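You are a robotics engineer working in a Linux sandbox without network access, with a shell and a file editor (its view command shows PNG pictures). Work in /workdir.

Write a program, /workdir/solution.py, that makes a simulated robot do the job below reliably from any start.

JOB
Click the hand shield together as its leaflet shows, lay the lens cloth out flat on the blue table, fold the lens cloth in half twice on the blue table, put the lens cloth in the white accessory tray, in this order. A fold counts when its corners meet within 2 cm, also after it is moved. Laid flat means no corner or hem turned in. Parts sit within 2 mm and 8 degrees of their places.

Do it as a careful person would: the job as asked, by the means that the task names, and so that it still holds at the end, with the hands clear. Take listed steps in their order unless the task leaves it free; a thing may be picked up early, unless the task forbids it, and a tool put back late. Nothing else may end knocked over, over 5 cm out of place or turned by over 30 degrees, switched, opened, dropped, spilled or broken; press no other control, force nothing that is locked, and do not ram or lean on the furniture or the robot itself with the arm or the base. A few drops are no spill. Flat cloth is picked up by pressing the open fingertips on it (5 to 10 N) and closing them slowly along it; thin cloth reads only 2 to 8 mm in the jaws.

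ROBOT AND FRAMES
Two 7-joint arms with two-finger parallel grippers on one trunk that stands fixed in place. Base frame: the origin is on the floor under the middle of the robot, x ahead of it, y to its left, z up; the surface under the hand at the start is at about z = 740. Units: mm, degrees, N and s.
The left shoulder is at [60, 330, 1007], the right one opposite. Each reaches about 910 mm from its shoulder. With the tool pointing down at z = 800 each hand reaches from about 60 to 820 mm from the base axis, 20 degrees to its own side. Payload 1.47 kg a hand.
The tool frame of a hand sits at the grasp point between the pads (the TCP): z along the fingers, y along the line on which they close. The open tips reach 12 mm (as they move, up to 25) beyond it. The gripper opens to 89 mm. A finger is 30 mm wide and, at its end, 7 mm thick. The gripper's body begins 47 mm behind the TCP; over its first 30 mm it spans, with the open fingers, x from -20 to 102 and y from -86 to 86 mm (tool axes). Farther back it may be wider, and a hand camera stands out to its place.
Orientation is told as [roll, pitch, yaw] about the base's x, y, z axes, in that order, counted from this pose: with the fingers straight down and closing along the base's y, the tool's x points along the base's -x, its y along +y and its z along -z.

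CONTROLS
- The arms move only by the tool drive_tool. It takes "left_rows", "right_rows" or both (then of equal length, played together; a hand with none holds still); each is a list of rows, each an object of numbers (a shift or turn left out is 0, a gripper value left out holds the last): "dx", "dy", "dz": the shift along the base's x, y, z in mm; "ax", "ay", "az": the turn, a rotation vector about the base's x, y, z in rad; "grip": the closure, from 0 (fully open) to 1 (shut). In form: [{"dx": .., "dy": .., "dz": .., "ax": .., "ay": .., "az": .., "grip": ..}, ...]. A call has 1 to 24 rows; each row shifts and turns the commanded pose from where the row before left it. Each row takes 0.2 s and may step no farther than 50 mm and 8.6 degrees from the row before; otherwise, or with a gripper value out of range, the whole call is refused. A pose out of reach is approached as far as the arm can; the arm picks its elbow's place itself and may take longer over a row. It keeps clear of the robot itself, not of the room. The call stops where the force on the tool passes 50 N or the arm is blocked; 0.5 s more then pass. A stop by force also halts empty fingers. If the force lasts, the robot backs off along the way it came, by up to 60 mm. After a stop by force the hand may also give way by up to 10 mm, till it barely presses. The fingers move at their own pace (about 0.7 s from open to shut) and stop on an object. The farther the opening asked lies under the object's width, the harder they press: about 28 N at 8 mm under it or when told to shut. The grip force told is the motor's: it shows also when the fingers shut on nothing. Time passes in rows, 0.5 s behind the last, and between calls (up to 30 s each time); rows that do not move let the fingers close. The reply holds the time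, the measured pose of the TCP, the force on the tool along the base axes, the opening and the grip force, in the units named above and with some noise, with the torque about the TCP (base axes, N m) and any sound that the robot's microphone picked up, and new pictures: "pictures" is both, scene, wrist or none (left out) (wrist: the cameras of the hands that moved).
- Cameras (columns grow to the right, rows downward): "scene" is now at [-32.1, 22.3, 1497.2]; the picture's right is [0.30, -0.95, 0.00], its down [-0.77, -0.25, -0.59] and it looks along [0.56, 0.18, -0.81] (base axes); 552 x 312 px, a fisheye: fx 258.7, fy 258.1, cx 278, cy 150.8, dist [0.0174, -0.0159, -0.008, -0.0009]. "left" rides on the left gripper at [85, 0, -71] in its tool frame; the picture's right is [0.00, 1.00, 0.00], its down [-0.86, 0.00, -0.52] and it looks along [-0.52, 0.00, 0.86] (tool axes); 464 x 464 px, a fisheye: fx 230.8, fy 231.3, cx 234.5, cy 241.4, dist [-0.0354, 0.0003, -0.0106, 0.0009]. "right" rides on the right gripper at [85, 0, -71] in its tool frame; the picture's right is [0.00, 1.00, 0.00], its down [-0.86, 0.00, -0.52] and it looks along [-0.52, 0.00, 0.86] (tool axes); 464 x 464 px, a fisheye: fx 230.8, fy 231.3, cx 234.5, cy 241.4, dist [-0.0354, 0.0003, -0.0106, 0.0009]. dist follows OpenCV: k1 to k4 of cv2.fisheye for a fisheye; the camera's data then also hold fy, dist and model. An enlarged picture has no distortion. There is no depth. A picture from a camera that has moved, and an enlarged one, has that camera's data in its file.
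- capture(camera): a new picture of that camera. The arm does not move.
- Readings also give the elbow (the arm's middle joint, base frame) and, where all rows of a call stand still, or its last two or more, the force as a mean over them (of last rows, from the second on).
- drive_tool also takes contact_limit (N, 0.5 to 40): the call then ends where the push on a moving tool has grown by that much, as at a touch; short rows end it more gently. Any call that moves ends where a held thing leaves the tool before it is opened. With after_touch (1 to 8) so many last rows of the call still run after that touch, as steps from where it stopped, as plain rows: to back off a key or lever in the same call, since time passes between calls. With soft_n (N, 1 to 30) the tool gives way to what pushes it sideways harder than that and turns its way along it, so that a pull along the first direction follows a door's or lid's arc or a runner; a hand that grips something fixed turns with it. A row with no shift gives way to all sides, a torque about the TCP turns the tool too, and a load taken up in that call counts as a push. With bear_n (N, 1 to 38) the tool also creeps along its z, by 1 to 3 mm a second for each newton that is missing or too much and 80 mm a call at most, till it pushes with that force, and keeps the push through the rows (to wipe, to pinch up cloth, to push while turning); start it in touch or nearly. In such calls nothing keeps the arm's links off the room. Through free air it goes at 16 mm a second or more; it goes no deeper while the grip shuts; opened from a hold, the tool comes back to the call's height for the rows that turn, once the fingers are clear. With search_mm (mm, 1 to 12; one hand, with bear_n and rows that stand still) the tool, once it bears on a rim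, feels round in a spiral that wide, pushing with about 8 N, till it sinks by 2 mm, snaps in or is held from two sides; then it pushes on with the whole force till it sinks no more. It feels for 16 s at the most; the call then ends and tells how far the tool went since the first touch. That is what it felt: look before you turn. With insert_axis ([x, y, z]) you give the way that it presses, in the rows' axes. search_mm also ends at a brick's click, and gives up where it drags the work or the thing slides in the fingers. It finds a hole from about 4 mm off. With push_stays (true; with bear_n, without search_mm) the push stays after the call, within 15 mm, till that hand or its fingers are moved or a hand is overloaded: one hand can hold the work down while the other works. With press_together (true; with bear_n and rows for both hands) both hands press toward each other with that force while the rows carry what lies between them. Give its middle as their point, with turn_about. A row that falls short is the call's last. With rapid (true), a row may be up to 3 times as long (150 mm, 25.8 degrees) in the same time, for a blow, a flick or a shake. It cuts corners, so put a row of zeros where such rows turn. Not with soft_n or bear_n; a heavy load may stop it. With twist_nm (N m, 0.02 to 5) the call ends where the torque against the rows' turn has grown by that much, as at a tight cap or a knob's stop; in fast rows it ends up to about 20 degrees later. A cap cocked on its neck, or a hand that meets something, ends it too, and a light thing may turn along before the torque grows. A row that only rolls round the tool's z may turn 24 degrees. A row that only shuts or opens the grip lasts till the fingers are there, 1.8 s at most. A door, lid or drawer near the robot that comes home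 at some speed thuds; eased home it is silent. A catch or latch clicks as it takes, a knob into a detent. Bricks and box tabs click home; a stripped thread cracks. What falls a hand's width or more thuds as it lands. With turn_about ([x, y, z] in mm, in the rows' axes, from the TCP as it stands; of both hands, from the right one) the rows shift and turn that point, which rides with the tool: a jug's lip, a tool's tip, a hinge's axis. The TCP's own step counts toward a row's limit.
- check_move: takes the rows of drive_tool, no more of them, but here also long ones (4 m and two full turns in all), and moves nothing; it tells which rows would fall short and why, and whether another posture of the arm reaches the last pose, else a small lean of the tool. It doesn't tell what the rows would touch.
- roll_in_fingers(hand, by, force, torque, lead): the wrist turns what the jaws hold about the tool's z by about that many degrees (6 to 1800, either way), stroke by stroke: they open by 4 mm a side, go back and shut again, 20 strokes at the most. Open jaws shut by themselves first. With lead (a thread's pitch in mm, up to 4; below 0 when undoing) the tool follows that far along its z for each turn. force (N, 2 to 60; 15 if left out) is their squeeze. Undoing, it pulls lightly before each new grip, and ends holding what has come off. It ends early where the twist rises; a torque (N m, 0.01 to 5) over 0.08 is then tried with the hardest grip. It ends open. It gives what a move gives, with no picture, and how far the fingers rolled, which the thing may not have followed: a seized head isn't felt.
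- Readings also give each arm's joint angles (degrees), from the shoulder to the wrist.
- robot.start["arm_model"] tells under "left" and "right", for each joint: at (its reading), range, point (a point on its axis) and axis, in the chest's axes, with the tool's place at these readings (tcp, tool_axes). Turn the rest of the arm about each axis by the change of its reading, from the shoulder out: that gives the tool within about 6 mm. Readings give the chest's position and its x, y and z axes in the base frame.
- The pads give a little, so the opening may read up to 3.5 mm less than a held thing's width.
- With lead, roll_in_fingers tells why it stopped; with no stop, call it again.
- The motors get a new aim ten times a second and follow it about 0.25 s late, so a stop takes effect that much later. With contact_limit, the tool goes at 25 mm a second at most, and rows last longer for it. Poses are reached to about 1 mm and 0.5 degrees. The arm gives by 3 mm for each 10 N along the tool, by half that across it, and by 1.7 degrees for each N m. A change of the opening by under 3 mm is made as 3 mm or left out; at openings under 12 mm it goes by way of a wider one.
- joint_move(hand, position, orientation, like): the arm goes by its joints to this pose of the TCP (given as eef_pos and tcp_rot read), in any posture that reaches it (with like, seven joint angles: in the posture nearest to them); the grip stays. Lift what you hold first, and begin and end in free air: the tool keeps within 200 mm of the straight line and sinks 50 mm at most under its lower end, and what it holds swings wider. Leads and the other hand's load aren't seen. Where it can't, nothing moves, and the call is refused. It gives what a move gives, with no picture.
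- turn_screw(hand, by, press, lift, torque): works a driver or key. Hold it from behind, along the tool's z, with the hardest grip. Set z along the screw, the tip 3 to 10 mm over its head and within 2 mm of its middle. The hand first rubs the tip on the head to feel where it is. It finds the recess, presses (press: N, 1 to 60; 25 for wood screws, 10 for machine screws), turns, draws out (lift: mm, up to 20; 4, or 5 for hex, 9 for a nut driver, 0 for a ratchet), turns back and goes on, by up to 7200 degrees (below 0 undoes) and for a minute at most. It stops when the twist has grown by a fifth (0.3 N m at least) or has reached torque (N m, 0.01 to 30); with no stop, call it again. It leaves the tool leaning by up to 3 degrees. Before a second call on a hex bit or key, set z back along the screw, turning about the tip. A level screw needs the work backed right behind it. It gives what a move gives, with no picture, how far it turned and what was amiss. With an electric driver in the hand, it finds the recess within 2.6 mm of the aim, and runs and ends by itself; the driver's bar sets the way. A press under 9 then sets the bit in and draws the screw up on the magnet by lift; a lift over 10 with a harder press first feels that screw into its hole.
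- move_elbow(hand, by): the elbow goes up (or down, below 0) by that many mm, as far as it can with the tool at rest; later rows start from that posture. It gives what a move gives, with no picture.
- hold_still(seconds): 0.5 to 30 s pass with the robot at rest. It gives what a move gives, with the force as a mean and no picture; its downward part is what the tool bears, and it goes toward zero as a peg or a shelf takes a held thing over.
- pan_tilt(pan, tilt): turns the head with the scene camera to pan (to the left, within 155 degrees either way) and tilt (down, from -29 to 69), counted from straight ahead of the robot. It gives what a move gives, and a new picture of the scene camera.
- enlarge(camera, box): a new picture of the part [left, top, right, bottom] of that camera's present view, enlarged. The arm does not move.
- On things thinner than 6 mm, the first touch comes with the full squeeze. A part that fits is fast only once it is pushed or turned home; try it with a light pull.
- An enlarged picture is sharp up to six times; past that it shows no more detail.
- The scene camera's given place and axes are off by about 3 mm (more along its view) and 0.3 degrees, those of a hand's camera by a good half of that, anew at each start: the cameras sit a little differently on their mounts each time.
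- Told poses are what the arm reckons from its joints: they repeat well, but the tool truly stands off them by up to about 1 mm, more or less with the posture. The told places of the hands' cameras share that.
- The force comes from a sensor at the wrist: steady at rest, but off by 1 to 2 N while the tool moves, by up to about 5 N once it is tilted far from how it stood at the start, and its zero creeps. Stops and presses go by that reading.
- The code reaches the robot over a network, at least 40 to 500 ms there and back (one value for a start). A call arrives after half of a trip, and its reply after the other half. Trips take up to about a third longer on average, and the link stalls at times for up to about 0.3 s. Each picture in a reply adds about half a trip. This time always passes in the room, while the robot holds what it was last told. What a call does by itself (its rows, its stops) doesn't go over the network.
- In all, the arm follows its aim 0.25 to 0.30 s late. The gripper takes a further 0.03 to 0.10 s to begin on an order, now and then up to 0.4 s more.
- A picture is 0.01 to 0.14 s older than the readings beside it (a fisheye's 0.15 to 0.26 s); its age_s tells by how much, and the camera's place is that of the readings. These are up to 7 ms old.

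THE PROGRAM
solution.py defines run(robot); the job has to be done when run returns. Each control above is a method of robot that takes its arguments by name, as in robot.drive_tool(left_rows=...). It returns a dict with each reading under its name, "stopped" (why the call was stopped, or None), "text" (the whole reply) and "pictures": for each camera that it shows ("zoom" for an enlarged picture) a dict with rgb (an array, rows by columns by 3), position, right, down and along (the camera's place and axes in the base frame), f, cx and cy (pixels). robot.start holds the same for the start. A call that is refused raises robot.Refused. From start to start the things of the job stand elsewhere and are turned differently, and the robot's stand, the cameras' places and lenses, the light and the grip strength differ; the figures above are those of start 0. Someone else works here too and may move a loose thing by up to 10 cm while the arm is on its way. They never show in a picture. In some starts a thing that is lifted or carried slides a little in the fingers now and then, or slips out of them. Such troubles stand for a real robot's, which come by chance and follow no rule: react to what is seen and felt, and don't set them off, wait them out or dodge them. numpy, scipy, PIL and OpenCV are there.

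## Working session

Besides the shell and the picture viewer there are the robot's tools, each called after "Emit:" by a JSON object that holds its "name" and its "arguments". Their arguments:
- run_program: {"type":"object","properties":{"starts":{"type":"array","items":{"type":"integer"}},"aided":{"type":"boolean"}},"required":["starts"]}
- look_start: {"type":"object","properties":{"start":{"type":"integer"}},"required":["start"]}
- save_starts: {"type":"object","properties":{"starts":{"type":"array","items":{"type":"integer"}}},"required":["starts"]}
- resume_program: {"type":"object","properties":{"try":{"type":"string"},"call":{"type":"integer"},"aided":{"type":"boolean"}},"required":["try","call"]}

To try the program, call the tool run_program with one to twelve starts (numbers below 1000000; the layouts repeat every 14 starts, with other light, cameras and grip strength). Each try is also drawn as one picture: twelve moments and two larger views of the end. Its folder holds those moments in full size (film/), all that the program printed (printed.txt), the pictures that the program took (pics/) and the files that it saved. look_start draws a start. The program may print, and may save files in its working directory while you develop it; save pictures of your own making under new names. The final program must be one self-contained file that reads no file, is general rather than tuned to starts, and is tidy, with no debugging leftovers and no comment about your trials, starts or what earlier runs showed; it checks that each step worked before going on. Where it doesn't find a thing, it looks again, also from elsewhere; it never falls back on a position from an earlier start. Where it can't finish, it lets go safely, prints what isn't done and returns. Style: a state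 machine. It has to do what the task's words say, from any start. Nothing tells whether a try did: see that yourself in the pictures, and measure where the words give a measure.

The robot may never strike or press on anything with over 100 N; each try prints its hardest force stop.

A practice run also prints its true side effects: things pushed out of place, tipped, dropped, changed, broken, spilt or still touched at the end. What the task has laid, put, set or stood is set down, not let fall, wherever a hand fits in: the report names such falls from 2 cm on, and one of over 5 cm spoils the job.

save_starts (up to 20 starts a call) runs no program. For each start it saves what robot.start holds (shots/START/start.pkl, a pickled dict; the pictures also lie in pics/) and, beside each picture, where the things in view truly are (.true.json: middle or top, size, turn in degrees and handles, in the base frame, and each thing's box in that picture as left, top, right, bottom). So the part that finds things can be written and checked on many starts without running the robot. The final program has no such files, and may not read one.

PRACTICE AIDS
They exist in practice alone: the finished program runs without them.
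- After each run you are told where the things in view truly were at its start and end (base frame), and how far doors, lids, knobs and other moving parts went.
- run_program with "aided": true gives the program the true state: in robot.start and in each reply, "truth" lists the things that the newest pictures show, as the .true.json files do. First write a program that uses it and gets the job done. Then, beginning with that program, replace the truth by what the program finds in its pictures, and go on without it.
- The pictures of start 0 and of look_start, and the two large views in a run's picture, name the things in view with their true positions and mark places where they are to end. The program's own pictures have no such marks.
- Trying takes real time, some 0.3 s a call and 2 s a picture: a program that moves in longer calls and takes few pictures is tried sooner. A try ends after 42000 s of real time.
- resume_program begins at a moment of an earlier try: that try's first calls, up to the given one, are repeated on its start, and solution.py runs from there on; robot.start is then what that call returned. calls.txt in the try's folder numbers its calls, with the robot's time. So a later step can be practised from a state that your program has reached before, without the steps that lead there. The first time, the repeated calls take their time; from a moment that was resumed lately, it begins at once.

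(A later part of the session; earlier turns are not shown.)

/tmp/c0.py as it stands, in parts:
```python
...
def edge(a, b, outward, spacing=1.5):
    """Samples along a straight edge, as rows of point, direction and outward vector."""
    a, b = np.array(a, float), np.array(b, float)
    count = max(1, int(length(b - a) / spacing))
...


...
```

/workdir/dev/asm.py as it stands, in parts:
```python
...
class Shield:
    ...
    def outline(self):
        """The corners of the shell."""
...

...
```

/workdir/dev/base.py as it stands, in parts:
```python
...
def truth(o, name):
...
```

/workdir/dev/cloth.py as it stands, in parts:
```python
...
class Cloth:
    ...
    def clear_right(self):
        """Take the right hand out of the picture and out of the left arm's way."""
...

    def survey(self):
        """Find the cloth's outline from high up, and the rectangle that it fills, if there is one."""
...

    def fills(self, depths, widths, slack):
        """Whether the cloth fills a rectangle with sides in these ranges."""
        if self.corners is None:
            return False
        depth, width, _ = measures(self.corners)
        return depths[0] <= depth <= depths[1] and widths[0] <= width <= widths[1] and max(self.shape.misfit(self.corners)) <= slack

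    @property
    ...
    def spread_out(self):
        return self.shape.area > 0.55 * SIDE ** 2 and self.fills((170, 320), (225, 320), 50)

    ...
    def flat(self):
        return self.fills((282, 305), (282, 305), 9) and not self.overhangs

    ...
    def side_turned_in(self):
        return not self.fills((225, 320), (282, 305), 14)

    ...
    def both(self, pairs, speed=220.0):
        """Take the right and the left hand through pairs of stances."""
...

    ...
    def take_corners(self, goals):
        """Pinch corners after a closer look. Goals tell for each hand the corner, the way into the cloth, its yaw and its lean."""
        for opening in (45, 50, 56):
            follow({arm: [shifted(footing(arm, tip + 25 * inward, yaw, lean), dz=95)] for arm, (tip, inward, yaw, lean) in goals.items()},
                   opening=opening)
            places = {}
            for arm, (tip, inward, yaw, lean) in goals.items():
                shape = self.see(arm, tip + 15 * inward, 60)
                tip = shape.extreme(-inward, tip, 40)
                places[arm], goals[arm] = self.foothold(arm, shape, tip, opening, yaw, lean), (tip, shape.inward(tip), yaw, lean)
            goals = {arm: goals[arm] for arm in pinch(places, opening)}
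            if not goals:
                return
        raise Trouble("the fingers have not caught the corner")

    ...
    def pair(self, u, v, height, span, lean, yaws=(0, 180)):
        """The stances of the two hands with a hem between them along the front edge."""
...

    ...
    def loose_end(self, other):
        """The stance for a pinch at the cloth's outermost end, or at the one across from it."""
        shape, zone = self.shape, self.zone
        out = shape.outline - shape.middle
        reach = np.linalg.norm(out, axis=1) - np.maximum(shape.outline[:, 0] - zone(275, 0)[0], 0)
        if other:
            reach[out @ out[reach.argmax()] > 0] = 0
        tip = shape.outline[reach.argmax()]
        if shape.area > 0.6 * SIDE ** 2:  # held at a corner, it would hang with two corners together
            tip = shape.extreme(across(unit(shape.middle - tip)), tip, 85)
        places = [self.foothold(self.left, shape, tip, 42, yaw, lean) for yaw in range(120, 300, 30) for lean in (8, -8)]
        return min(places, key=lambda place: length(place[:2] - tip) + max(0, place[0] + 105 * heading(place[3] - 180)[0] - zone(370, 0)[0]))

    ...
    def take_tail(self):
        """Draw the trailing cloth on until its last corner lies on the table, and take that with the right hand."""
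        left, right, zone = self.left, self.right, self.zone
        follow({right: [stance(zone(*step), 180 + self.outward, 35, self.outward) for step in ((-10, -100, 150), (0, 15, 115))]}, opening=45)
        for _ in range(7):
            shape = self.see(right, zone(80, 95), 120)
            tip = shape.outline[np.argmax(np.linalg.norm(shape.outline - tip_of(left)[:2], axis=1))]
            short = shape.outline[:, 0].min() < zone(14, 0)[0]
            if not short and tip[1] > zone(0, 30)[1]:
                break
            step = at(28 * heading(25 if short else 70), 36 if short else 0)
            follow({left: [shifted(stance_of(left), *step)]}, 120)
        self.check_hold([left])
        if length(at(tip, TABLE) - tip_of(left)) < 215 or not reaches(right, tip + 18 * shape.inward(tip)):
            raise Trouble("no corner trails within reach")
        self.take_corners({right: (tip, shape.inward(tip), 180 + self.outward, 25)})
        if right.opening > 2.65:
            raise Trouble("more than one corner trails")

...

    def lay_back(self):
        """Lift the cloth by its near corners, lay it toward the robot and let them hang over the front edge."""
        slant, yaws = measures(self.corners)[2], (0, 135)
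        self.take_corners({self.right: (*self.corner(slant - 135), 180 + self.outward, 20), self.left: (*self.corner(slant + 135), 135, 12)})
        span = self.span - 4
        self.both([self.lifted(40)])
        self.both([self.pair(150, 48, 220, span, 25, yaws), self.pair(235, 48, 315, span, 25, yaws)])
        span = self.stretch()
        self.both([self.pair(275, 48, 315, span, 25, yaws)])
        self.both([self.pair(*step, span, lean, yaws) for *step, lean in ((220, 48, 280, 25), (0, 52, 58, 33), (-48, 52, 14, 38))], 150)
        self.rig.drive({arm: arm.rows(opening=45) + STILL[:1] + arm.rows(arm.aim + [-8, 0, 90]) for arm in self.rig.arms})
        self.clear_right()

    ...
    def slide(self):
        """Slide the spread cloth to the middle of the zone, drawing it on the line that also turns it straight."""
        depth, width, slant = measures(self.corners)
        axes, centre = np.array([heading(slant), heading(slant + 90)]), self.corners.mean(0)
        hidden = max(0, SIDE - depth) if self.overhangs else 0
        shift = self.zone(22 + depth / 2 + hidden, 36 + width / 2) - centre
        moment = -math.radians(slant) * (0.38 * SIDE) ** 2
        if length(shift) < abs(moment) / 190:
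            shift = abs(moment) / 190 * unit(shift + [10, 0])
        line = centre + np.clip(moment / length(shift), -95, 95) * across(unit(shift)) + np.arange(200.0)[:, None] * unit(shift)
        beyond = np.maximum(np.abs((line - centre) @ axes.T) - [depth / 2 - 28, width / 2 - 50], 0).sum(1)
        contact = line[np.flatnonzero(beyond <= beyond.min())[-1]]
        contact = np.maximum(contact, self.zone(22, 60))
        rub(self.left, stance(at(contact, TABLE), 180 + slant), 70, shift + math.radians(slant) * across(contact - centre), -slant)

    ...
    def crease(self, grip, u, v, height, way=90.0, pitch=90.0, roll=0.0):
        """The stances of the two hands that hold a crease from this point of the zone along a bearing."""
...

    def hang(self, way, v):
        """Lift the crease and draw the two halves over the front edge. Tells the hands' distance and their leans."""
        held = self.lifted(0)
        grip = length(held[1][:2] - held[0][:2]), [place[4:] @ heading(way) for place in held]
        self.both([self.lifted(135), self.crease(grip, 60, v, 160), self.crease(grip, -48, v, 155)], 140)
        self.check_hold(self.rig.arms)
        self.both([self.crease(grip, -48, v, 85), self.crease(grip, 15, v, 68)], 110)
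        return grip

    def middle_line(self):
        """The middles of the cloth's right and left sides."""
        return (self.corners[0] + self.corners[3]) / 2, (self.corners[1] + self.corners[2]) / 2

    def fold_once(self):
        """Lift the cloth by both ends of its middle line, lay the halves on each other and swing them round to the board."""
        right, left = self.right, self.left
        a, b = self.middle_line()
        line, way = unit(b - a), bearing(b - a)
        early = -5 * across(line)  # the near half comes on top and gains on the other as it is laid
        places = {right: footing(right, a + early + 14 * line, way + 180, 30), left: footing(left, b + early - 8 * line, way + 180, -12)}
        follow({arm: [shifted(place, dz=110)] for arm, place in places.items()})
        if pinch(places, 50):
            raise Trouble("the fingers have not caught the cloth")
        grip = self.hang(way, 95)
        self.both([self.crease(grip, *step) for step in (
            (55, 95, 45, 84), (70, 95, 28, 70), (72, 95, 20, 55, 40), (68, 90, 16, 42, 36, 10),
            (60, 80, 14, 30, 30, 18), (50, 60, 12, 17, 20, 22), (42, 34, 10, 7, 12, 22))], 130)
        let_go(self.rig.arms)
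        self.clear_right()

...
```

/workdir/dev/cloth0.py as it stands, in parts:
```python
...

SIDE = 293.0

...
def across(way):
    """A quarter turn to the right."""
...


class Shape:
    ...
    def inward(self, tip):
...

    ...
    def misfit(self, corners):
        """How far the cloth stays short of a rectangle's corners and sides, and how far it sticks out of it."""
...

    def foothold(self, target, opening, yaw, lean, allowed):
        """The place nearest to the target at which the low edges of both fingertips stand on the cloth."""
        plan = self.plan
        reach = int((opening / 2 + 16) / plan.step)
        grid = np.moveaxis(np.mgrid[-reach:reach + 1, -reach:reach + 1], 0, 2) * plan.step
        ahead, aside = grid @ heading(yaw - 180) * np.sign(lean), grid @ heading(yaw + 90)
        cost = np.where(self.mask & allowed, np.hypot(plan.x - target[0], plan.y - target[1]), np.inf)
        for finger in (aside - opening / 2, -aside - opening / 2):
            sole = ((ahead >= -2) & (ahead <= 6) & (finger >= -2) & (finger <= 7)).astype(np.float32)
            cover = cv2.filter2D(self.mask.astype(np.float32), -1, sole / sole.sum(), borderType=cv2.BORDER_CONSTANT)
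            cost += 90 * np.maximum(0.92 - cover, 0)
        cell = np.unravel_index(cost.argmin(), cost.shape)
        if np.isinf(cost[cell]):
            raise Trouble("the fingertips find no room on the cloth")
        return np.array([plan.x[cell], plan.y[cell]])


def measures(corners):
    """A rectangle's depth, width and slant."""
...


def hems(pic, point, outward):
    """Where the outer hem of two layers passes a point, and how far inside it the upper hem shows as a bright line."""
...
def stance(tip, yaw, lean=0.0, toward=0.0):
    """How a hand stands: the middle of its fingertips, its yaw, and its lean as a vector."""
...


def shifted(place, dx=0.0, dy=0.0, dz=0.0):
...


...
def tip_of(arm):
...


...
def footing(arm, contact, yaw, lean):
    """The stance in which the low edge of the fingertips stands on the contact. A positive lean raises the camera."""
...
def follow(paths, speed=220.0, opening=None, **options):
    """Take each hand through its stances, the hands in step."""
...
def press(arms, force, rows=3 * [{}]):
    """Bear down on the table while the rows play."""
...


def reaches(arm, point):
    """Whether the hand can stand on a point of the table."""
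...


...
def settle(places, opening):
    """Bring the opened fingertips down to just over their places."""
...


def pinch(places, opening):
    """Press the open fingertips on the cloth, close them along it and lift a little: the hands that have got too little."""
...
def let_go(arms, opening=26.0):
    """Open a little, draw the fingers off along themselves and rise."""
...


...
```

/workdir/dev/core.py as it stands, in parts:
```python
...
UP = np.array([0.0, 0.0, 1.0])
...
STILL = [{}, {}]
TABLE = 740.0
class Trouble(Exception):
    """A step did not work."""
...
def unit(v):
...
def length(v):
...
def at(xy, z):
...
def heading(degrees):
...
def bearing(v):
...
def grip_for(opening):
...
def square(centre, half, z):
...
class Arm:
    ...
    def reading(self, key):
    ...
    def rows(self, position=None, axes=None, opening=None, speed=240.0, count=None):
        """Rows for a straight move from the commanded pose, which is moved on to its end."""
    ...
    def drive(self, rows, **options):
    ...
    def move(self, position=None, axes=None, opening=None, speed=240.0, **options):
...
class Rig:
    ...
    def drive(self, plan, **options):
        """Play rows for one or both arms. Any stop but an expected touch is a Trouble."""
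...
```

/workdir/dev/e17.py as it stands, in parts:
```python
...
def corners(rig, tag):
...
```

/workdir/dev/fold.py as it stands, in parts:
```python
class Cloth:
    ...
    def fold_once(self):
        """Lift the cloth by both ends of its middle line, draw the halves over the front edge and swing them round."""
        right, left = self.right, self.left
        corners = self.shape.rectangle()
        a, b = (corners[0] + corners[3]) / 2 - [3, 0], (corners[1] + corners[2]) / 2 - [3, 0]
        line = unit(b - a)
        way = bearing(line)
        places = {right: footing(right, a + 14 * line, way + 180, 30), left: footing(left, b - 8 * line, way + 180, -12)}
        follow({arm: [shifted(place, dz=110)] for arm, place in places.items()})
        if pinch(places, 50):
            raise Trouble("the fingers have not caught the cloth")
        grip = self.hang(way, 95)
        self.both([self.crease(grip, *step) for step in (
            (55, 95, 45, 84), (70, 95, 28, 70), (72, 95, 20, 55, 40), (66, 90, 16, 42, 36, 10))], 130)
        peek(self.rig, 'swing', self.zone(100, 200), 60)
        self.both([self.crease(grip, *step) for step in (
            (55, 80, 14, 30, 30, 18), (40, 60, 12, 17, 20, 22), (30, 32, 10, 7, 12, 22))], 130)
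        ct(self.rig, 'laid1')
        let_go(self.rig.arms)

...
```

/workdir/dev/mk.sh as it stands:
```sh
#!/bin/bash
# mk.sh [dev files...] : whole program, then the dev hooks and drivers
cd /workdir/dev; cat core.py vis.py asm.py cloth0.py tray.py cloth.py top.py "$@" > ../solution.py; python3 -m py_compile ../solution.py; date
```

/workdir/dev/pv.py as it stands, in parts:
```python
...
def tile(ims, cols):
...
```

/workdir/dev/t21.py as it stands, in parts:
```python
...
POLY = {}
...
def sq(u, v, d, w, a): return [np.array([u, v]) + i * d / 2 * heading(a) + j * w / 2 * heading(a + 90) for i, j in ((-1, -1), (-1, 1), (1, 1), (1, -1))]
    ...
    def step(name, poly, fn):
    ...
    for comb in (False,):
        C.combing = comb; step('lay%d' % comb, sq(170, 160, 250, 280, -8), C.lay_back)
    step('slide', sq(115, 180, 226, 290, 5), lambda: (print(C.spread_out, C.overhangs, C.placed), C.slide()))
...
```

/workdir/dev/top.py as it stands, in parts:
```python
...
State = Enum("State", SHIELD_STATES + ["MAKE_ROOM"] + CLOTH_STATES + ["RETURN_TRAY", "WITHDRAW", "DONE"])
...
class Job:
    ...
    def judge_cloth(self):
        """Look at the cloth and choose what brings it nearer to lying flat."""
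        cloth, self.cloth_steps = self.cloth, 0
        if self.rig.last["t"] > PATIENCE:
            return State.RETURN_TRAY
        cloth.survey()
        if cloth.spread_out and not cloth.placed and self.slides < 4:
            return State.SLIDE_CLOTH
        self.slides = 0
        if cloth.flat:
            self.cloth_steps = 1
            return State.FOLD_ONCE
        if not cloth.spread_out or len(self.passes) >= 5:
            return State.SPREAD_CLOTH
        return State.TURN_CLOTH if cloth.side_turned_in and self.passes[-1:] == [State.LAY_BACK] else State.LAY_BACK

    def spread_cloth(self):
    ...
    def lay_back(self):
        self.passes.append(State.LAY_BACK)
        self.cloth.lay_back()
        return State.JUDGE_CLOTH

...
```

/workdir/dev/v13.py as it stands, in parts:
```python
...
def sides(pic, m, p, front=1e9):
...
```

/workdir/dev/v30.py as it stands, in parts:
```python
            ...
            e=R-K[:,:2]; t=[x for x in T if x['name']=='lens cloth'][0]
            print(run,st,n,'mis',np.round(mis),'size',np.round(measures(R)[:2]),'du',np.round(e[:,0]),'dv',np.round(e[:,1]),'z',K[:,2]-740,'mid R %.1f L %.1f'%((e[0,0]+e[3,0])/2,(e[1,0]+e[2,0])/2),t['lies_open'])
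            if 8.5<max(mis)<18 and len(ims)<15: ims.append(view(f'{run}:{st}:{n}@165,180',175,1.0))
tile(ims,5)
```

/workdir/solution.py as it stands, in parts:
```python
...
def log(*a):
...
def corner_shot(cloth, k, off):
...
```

View /workdir/pics/m.png

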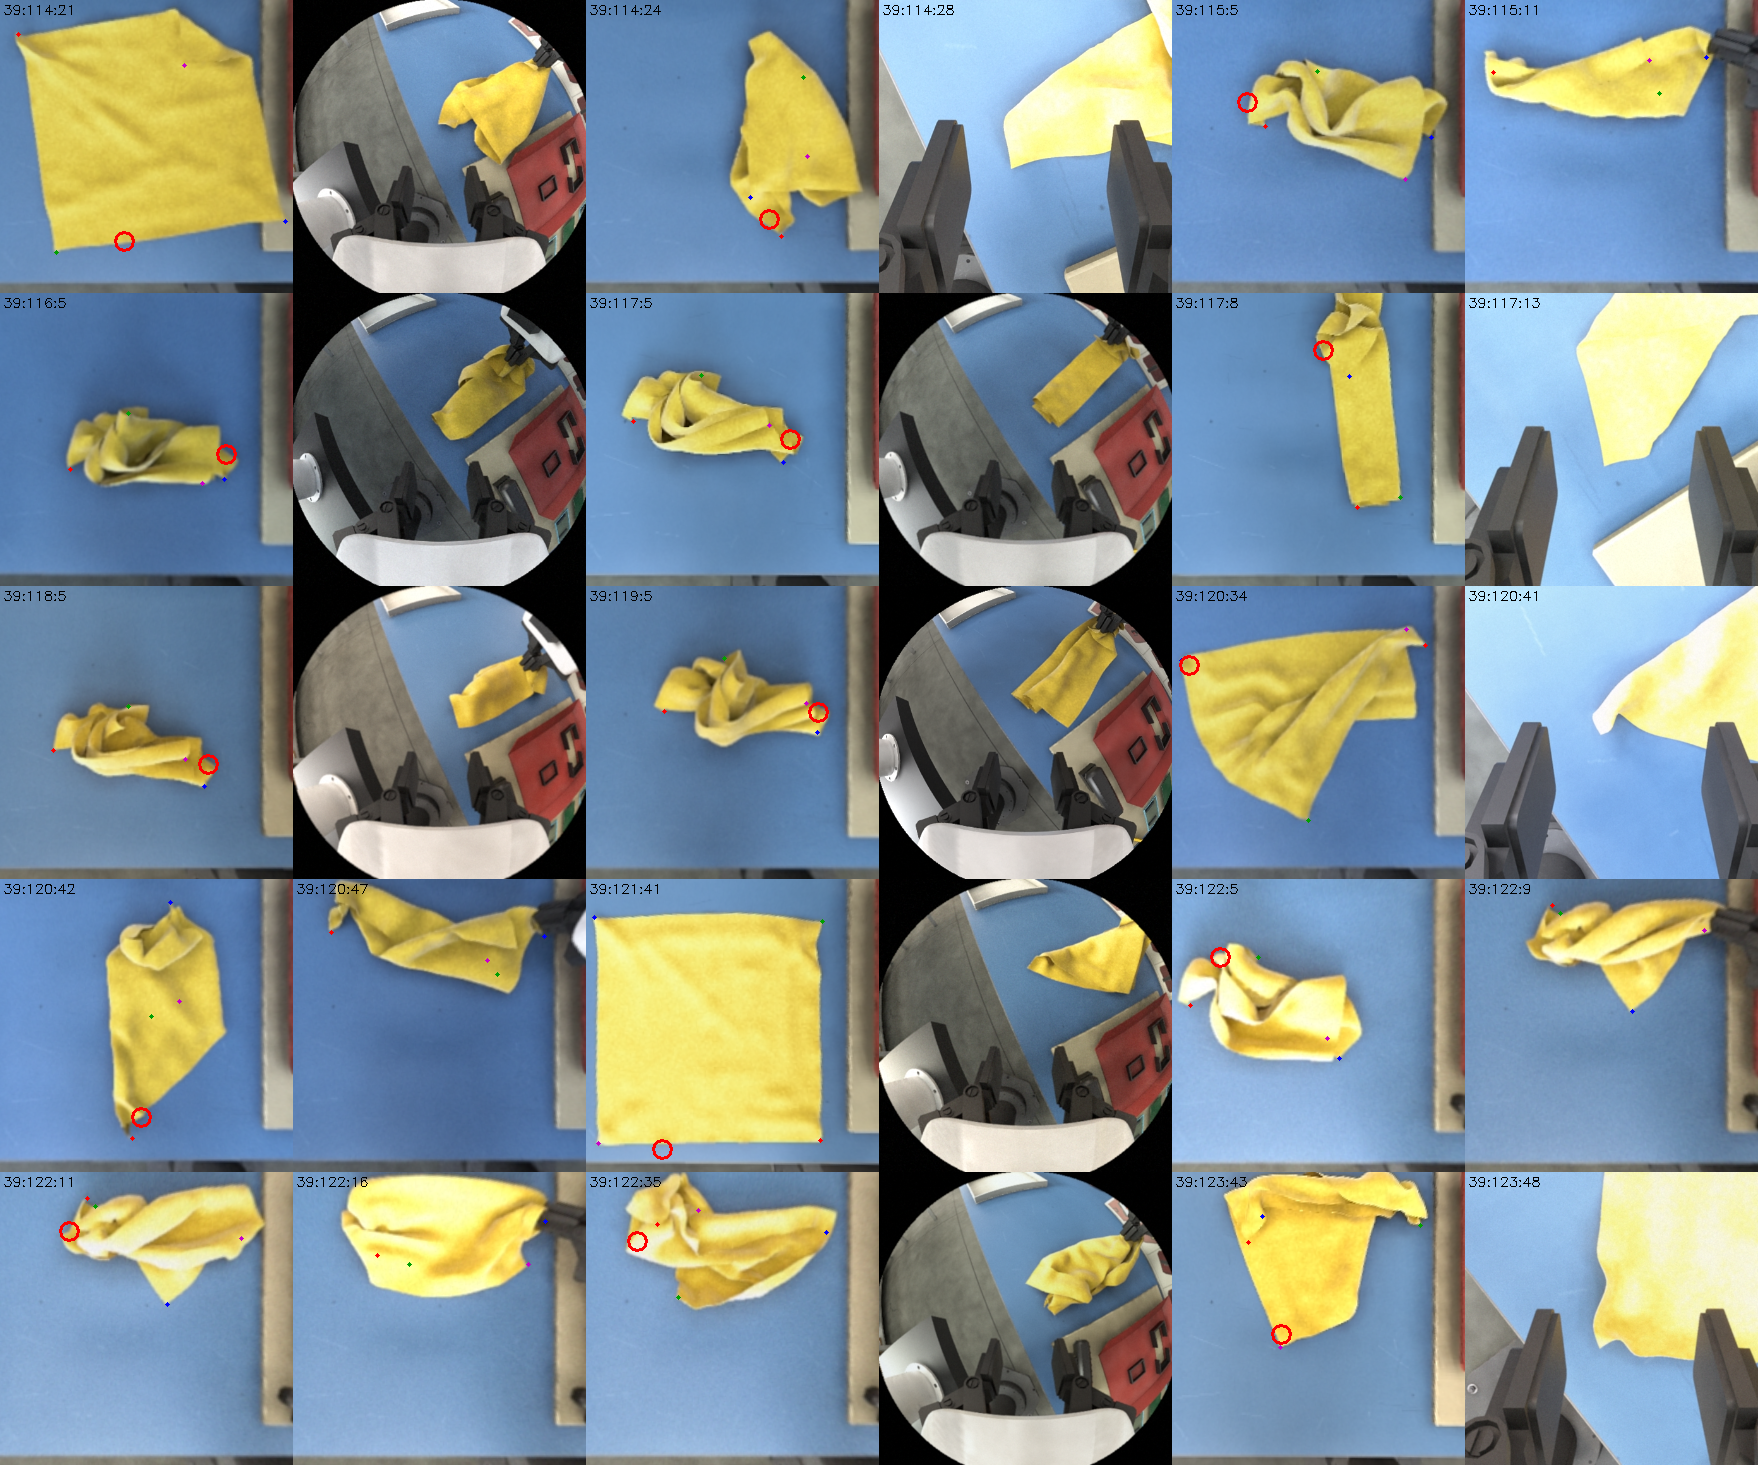

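```bash
cd /workdir/dev; python3 - <<'E'
def sub(f,a,b):
    s=open(f).read(); assert s.count(a)==1,(f,a,s.count(a)); open(f,'w').write(s.replace(a,b))
sub('cloth0.py','SIDE = 293.0','SIDE = 300.0')
sub('cloth0.py','''    def foothold(self, target''','''    def middles(self, corners):
        """The points of the right and the left side that lie halfway between the near and the far hem."""
        axes = np.array([unit(corners[3] - corners[0]), unit(corners[1] - corners[0])])
        ahead, aside = axes @ (self.outline - corners[0]).T
        depth, width, _ = measures(corners)
        points = []
        for inside in (aside, width - aside):
            lane = np.abs(inside - 30) < 15
            half = (np.median(ahead[lane & (ahead < depth / 2)]) + np.median(ahead[lane & (ahead > depth / 2)])) / 2
            points.append(corners[0] + [half, np.median(aside[(np.abs(ahead - half) < 25) & (inside < 40)])] @ axes)
        return points

    def foothold(self, target''')
sub('cloth.py','''    def fills(self, depths, widths, slack):
        """Whether the cloth fills a rectangle with sides in these ranges."""
        if self.corners is None:
            return False
        depth, width, _ = measures(self.corners)
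        return depths[0] <= depth <= depths[1] and widths[0] <= width <= widths[1] and max(self.shape.misfit(self.corners)) <= slack
''','''    def fills(self, depths, widths, slack):
        """Whether the cloth fills a rectangle with sides in these ranges."""
        if self.corners is None:
            return False
        depth, width, _ = measures(self.corners)
        return depths[0] <= depth <= depths[1] and widths[0] <= width <= widths[1] and np.less(self.shape.misfit(self.corners), slack).all()
''')
sub('cloth.py','self.shape.area > 0.55 * SIDE ** 2 and self.fills((170, 320), (225, 320), 50)','self.shape.area > 0.5 * SIDE ** 2 and self.fills((170, 320), (215, 320), 50)')
sub('cloth.py','self.fills((282, 305), (282, 305), 9)','self.fills((288, 308), (284, 308), (12, 9, 8.5))')
sub('cloth.py','self.fills((225, 320), (282, 305), 14)','self.fills((225, 320), (280, 308), (30, 20, 20))')
sub('cloth.py','hidden = max(0, SIDE - depth)','hidden = max(0, SIDE - 6 - depth)')
sub('cloth.py','if shape.area > 0.6 * SIDE ** 2:','if shape.area > 0.57 * SIDE ** 2:')
sub('cloth.py','for opening in (45, 50, 56):','for opening in (41, 48, 56):')
sub('cloth.py','''        if length(at(tip, TABLE) - tip_of(left)) < 215 or not reaches(right, tip + 18 * shape.inward(tip)):''',
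'''        distance, height = length(tip - tip_of(left)[:2]), tip_of(left)[2] - TABLE
        if distance < 145 or distance + 0.75 * height < 235 or not reaches(right, tip + 18 * shape.inward(tip)):''')
sub('cloth.py','''    def lay_back(self):
        """Lift the cloth by its near corners, lay it toward the robot and let them hang over the front edge."""''','''    def lay_back(self, dab):
        """Lift the cloth by its near corners, lay it toward the robot and let them hang over the front edge.

        With dab, the far hem is first laid down the other way round, which opens it where it is turned under.
        """''')
sub('cloth.py','''        self.both([self.pair(275, 48, 315, span, 25, yaws)])
''','''        if dab:
            self.both([self.pair(*step, span, 25, yaws) for step in ((90, 48, 310), (140, 48, 270), (250, 48, 140))], 150)
            self.rig.drive({self.left: STILL * 4})
        self.both([self.pair(275, 48, 315, span, 25, yaws)])
''')
sub('cloth.py','''    def middle_line(self):
        """The middles of the cloth's right and left sides."""
        return (self.corners[0] + self.corners[3]) / 2, (self.corners[1] + self.corners[2]) / 2

''','')
s=open('cloth.py').read().replace('self.middle_line()','self.shape.middles(self.corners)'); open('cloth.py','w').write(s)
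sub('cloth.py','''        early = -5 * across(line)  # the near half comes on top and gains on the other as it is laid
        places = {right: footing(right, a + early + 14 * line, way + 180, 30), left: footing(left, b + early - 8 * line, way + 180, -12)}''',
'''        places = {right: footing(right, a + 14 * line, way + 180, 30), left: footing(left, b - 8 * line, way + 180, -12)}''')
sub('cloth.py','if pinch(places, 50):','if pinch(places, 40):')
sub('cloth.py','grip = length(held[1][:2] - held[0][:2]), [','grip = length(held[1][:2] - held[0][:2]) - 2, [')
sub('top.py','''        if not cloth.spread_out or len(self.passes) >= 5:
            return State.SPREAD_CLOTH
        return State.TURN_CLOTH if cloth.side_turned_in and self.passes[-1:] == [State.LAY_BACK] else State.LAY_BACK
''','''        if not cloth.spread_out or len(self.passes) >= 6:
            return State.SPREAD_CLOTH
        laid = [State.LAY_BACK] * (1 if cloth.side_turned_in else 2)
        return State.TURN_CLOTH if self.passes[-len(laid):] == laid else State.LAY_BACK
''')
sub('top.py','''        self.passes.append(State.LAY_BACK)
        self.cloth.lay_back()''','''        self.passes.append(State.LAY_BACK)
        self.cloth.lay_back(dab=self.passes[-2:] == 2 * [State.LAY_BACK])''')
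s=open('v30.py').read()
s=s.replace("            print(run,st,n,","            a,b=s.middles(R); ok=max(mis)<12; E.append([a[0]-(K[0,0]+K[3,0])/2,b[0]-(K[1,0]+K[2,0])/2,a[1]-(K[0,1]+K[3,1])/2,b[1]-(K[1,1]+K[2,1])/2]) if ok else 0\n            if ok: print(run,st,n,np.round(E[-1],1),K[:,2]-740)\n            if 0: print(run,st,n,").replace('ims=[]','ims=[];E=[]').replace('tile(ims,5)','print(np.mean(E,0),np.std(E,0))')
open('v30.py','w').write(s)
E
./mk.sh dbg.py; python3 v30.py
```

```text
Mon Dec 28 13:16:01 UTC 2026
38 100 39 [3.  1.1 2.2 2.1] [ 5. 16. 11.  1.]
38 101 17 [ 3.6  2.2 -4.   0.4] [1. 1. 1. 1.]
38 101 21 [ 2.3  3.5 -3.4 -0.4] [8. 1. 1. 1.]
38 101 46 [ 3.   2.8 -0.9  1.1] [1. 1. 6. 5.]
38 102 24 [-4.4 -0.3 -5.8  0.7] [9. 1. 5. 1.]
38 104 31 [3.6 2.3 1.9 2.7] [2. 1. 1. 5.]
38 106 20 [ 1.   0.2 -1.8  1.5] [4. 1. 1. 5.]
38 108 16 [ 2.9  1.1 -2.5 -2. ] [1. 9. 1. 1.]
39 112 21 [3.6 0.2 1.6 4.1] [ 2.  9. 18.  1.]
39 112 26 [3.2 1.1 2.8 5.3] [ 1.  9. 18.  1.]
39 112 31 [3.8 1.2 1.5 4.7] [ 1.  8. 18.  1.]
39 112 36 [3.4 1.3 2.7 4. ] [ 1.  7. 14.  1.]
39 112 41 [3.6 0.9 3.7 4.7] [ 1.  9. 14.  1.]
39 113 16 [ 0.9  2.2 -1.4 -1.8] [1. 1. 2. 1.]
39 113 21 [ 1.6  2.  -0.  -2.3] [1. 2. 2. 1.]
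39 114 53 [ 1.7  0.6 -8.4  0.1] [ 1.  1.  1. 16.]
39 115 28 [ 3.1  3.7 -0.6  1.1] [ 7.  5. 15.  1.]
39 115 36 [ 2.5  3.3 -0.1  0.7] [ 3.  7. 14.  2.]
39 116 20 [ 0.7  2.5 -1.6 -2.1] [1. 3. 1. 2.]
39 116 26 [ 2.8  3.7 -0.9 -0.1] [11.  7.  2.  1.]
39 116 30 [ 2.4  2.9 -3.1 -2.6] [9. 1. 2. 1.]
39 116 35 [ 0.7  1.6 -2.2 -0.6] [7. 2. 3. 1.]
39 116 40 [ 1.5  2.5 -1.1 -1. ] [10.  2.  3.  1.]
39 118 19 [ 3.3 -4.2 -1.1  4.4] [ 2. 19. 10.  3.]
39 118 24 [ 4.5 -3.7 -1.1  2.3] [ 2. 17.  7.  2.]
39 118 29 [ 4.  -2.9 -0.4 -0.1] [ 2. 18.  7.  2.]
39 118 34 [ 4.1 -1.7 -1.6 -1. ] [ 2. 17.  8.  3.]
39 118 38 [ 3.7 -1.7  0.2  0.1] [ 2. 18.  7.  2.]
39 118 42 [ 3.5 -2.6 -0.9 -0.6] [ 2. 18.  7.  3.]
39 119 20 [ 1.6  2.2 -0.1 -1.1] [1. 1. 3. 1.]
39 119 25 [-0.1  1.1 -3.  -1.5] [1. 1. 3. 1.]
39 119 30 [-0.9  1.2 -1.8 -1.3] [1. 2. 3. 1.]
39 120 21 [1.4 2.4 5.9 4.5] [1. 2. 8. 1.]
39 120 28 [ 2.6  4.   2.3 -0.5] [1. 2. 3. 1.]
39 121 18 [-1.  -3.5 -3.1  0.3] [ 1. 16.  5.  1.]
39 121 33 [ 1.2  1.1  0.9 -3.1] [1. 1. 5. 1.]
39 121 37 [ 2.3 -0.2  0.4 -1.6] [1. 1. 5. 2.]
39 121 41 [ 1.4 -0.3  0.8 -1.1] [1. 1. 5. 2.]
[ 2.2  0.9 -0.6  0.5] [1.7 2.1 2.6 2.3]
```

```bash
cd /workdir/dev; python3 - <<'E'
def sub(f,a,b):
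    s=open(f).read(); assert s.count(a)==1,(f,a,s.count(a)); open(f,'w').write(s.replace(a,b))
sub('cloth.py','(60, 80, 14, 30, 30, 18), (50, 60, 12, 17, 20, 22), (42, 34, 10, 7, 12, 22))], 130)','(60, 83, 14, 30, 30, 18), (50, 68, 12, 17, 20, 22), (42, 48, 10, 7, 12, 22))], 130)')
E
cat > e24.py <<'E'
CAP = 680
import json, random
def true_k(rig):
    t = truth(rig.last, 'lens cloth')
    return None if not t else np.array(t['own_corners'], float)
class ClothOnly(Job):
    def next_part(self): return State.MAKE_ROOM
    def survey_board(self):
        self.shield.survey(); return State.MAKE_ROOM
    def fold_once(self):
        log('== FOLD_ONCE t%.0f' % self.rig.last['t'])
        rig, cloth = self.rig, self.cloth; self.passes = []
        rig.drive({rig.left: STILL[:1]}); k = true_k(rig); c = k[:, :2].mean(0)
        self.ids = [int(np.argmax((k[:, :2] - c) @ heading(a))) for a in (-135, 135, -45, 45)]  # top near, top far, low near, low far
        cloth.fold_once(); cloth.survey(); rig.drive({rig.left: STILL[:1]}); k = true_k(rig)[self.ids]
        log('  fold1 top-low near', k[0] - k[2], 'far', k[1] - k[3], 'halved', cloth.halved)
        if cloth.corners is None or cloth.shape.area > 0.62 * SIDE ** 2 or measures(cloth.corners)[0] < 270: raise Trouble('no strip')
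        corner_shot(cloth, 1, (-50, 50)); corner_shot(cloth, 2, (50, 50))
        return State.FOLD_AGAIN
    def fold_again(self):
        log('== FOLD_AGAIN t%.0f' % self.rig.last['t'])
        try: return self.trials()
        except Trouble as e:
            log('!!', e); raise
        except Exception:
            log('!! CRASH', traceback.format_exc()); raise Trouble('crash')
    def trials(self):
        rig, cloth = self.rig, self.cloth; R, L = rig.right, rig.left
        rnd = random.Random(os.getcwd() + str(rig.last['t']))
        for cells in (15, 12, 9):
            if cells < 15: cloth.survey()
            if cloth.corners is None: raise Trouble('no strip')
            a, b = cloth.shape.middles(cloth.corners); C = cloth.corners; fwd = unit(C[3] - C[0]); line = -across(fwd); way = bearing(line)
            back = cells * 16.55 - measures(C)[0] / 2
            a, b = a - back * fwd, b - back * fwd
            a, b = [cloth.shape.outline[np.argmin(np.linalg.norm(cloth.shape.outline - p, axis=1))] @ line * line + p @ fwd * fwd for p in (a, b)]
            p = dict(cells=cells, method=rnd.choice(['sim', 'tent', 'tent', 'tent', 'tent', 'cross', 'notch']), way=way, a=a.tolist(), b=b.tolist(), opening=40, inset=5, lean=-12, lift=0)
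            if p['method'] == 'tent': p.update(lift=rnd.choice([15, 30, 45]), inset=rnd.choice([5, 5, 18, 30]), lean=rnd.choice([-12, -3]), opening=rnd.choice([40, 40, 45]))
            p['inO'] = max(14, cloth.zone(0, 60)[1] - a[1])
            pr = footing(R, a + p['inO'] * line, way + 180, 47)
            follow({R: [shifted(pr, dz=110)], L: [shifted(footing(L, b, way + 180, 3), dz=130)]}, opening=40)
            def look():
                follow({L: [shifted(footing(L, b, way + 180, 3), dz=30)]}, opening=40); L.drive(STILL[:1])
                with suppress(Trouble): return hems(L.look(square(b, 30, TABLE)), b, line)
                return b, -1
            hem, p['bare'] = look(); p['K0'] = true_k(rig)[self.ids].tolist()
            if length(hem - b) < 9: b = hem
            if p['method'] == 'cross':
                pl = stance(at(b - 30 * line, TABLE), way + 90); p['close'] = rnd.choice([14, 22])
                follow({L: [shifted(pl, dz=40)]}, opening=44); settle({L: pl}, 44); press([L], 8)
                L.drive([{'grip': grip_for(44 - p['close'])}, {}]); L.move(L.aim + 30 * UP); p['bare2'] = look()[1]
            if p['method'] == 'notch':
                pinch({L: footing(L, b - 8 * line, way + 180, -12)}, 36); p['w_notch'] = L.opening
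                L.move(L.aim + at(-14 * line, -4), speed=50); L.move(opening=40); L.move(L.aim + 30 * UP); p['bare2'] = look()[1]
            pl = footing(L, b - p['inset'] * line, way + 180, p['lean']); rig.drive({L: STILL[:1]}); p['K1'] = true_k(rig)[self.ids].tolist()
            if p['method'] == 'tent':
                follow({L: [shifted(pl, dz=35)]}, opening=p['opening'])
                pinch({R: pr}, 40); h = p['lift']; reach = length(b - a) - p['inO']
                R.drive(R.rows(R.aim + at((reach - math.sqrt(reach ** 2 - (h + 16) ** 2)) * line, h - 8), speed=80) + STILL[:1]); p['K2'] = true_k(rig)[self.ids].tolist()
                L.look(square(b - 25 * line, 50, TABLE))
                pinch({L: pl}, p['opening'])
            else: pinch({R: pr, L: pl}, 40)
            p['w'] = [R.opening, L.opening]
            with suppress(Slip):
                follow({R: [shifted(pr, dz=35)], L: [shifted(pl, dz=35)]}, 80); rig.drive({R: STILL, L: STILL})
            p.update(K3=true_k(rig)[self.ids].tolist(), w3=[R.opening, L.opening], g3=[R.reading('grasp_force'), L.reading('grasp_force')], tipL=tip_of(L).tolist(), tipR=tip_of(R).tolist())
            L.look(square(b - 10 * line, 60, TABLE + 15))
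            with open('pinch.jsonl', 'a') as f: print(json.dumps(p), file=f)
            log('  trial', cells, p['method'], p['w3'])
            if cells > 9:
                with suppress(Slip):
                    follow({R: [shifted(pr, dz=4)], L: [shifted(pl, dz=4)]}, 80); press([R, L], 6)
                rig.drive({arm: [{'grip': grip_for(50)}, {}] for arm in (R, L)}, bear_n=6, insert_axis=[0, 0, -1])
                rig.drive({arm: arm.rows(arm.aim + 60 * UP) for arm in (R, L)}); cloth.clear_right()
        follow({R: [shifted(pr, dz=12)], L: [shifted(pl, dz=12)]}, 80)
        grip = cloth.hang(way, 55); log('  jaws', R.opening, L.opening)
        cloth.both([cloth.crease(grip, 130, 55, 26), cloth.crease(grip, 178, 55, 11)], 110)
        let_go(rig.arms); cloth.clear_right(); cloth.survey(); rig.drive({L: STILL[:1]})
        log('  fold2', (true_k(rig)[self.ids] - np.r_[cloth.zone.origin, 740]).round().tolist())
        return State.JUDGE_CLOTH
def run(robot):
    global PATIENCE
    PATIENCE = CAP - 90
    ClothOnly(robot).run()
E
./mk.sh dbg.py e24.py
cat > t22.py <<'E'
import sys; sys.argv=[sys.argv[0],sys.argv[1],'none']
src=open('/workdir/dev/t21.py').read()
src+='''
    only=[]
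    S.true_k=lambda rig: np.zeros((4,3)); POLY['bare']=[0]*50
    J=S.ClothOnly.__new__(S.ClothOnly); J.rig,J.cloth,J.ids=rig,C,[0,1,2,3]
    step('dab', sq(170, 160, 250, 280, -8), lambda: C.lay_back(True))
    step('trials', sq(160, 125, 300, 150, 7), J.trials)
'''
exec(src)
E
sed -i "s/C.combing = comb; step('lay%d' % comb, sq(170, 160, 250, 280, -8), C.lay_back)/step('lay', sq(170, 160, 250, 280, -8), lambda: C.lay_back(comb))/" t21.py
cd /tmp && python3 /workdir/dev/t22.py 0,1 2>&1 | cut -c1-190 > /tmp/o.txt; grep -c . /tmp/o.txt; grep -v '^  t[0-9]' /tmp/o.txt; python3 - <<'E'
import re
for l in open('/tmp/o.txt'):
    m=re.search(r'gap \((-?\d+)',l); g=[int(x) for x in re.findall(r'margin (-?\d+)',l)]
    if (m and int(m[1])<25) or (g and min(g)<8) or l.startswith(('--','==')): print(l.rstrip())
E
grep -o '"method": "[a-z]*"' /tmp/pinch.jsonl | sort | uniq -c; rm -f /tmp/pinch.jsonl /tmp/p_*.pkl
```

```text
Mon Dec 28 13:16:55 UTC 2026
293
==== layout 0
  joint_move right [ 330. -480. 1020.]
-- dab
-- trials
==== layout 1
  joint_move left [566. 532. 991.]
-- round
-- lay
-- slide
True True False
-- turn
-- fold1
True True
-- fold2
True
-- stow
True
-- dab
-- trials
==== layout 0
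-- dab
-- trials
  t69 l [ 57 157  40] lean 0 margin 28 J[  0   0  31 -18] gap (-2, 5, 6, '[ 70  51 137]')
  t70 l [ 57 157   3] lean 0 margin 27 J[  0   0  23 -18] gap (-1, 5, 6, '[ 70  51 137]')
  t72 l [ 57 157   0] lean 0 margin 27 J[  0   0  23 -18] gap (1, 5, 6, '[ 70  51 137]')
  t73 l [ 57 157  30] lean 0 margin 27 J[  0   0  29 -18] gap (-1, 5, 6, '[ 70  51 137]')
  t76 l [ 52 201  31] lean 2 margin 27 J[ 0 -5 28 71] gap (3, 5, 6, '[ 70  51 137]')
==== layout 1
-- round
-- lay
-- slide
-- turn
-- fold1
-- fold2
-- stow
-- dab
-- trials
  t293 l [ 57 157  40] lean 0 margin 30 J[ 1  0 31  7] gap (-3, 5, 6, '[ 70  51 137]')
  t294 l [ 57 157   3] lean 0 margin 30 J[ 0  0 24  7] gap (-1, 5, 6, '[ 70  51 137]')
  t296 l [ 57 157   0] lean 0 margin 30 J[ 0  0 23  7] gap (1, 5, 6, '[ 70  51 137]')
  t297 l [ 57 157  30] lean 0 margin 31 J[ 0  0 29  7] gap (-1, 5, 6, '[ 70  51 137]')
  t300 l [ 52 201  31] lean 3 margin 30 J[-1 -5 30 96] gap (3, 5, 6, '[ 70  51 137]')
      2 "method": "cross"
      4 "method": "tent"
```

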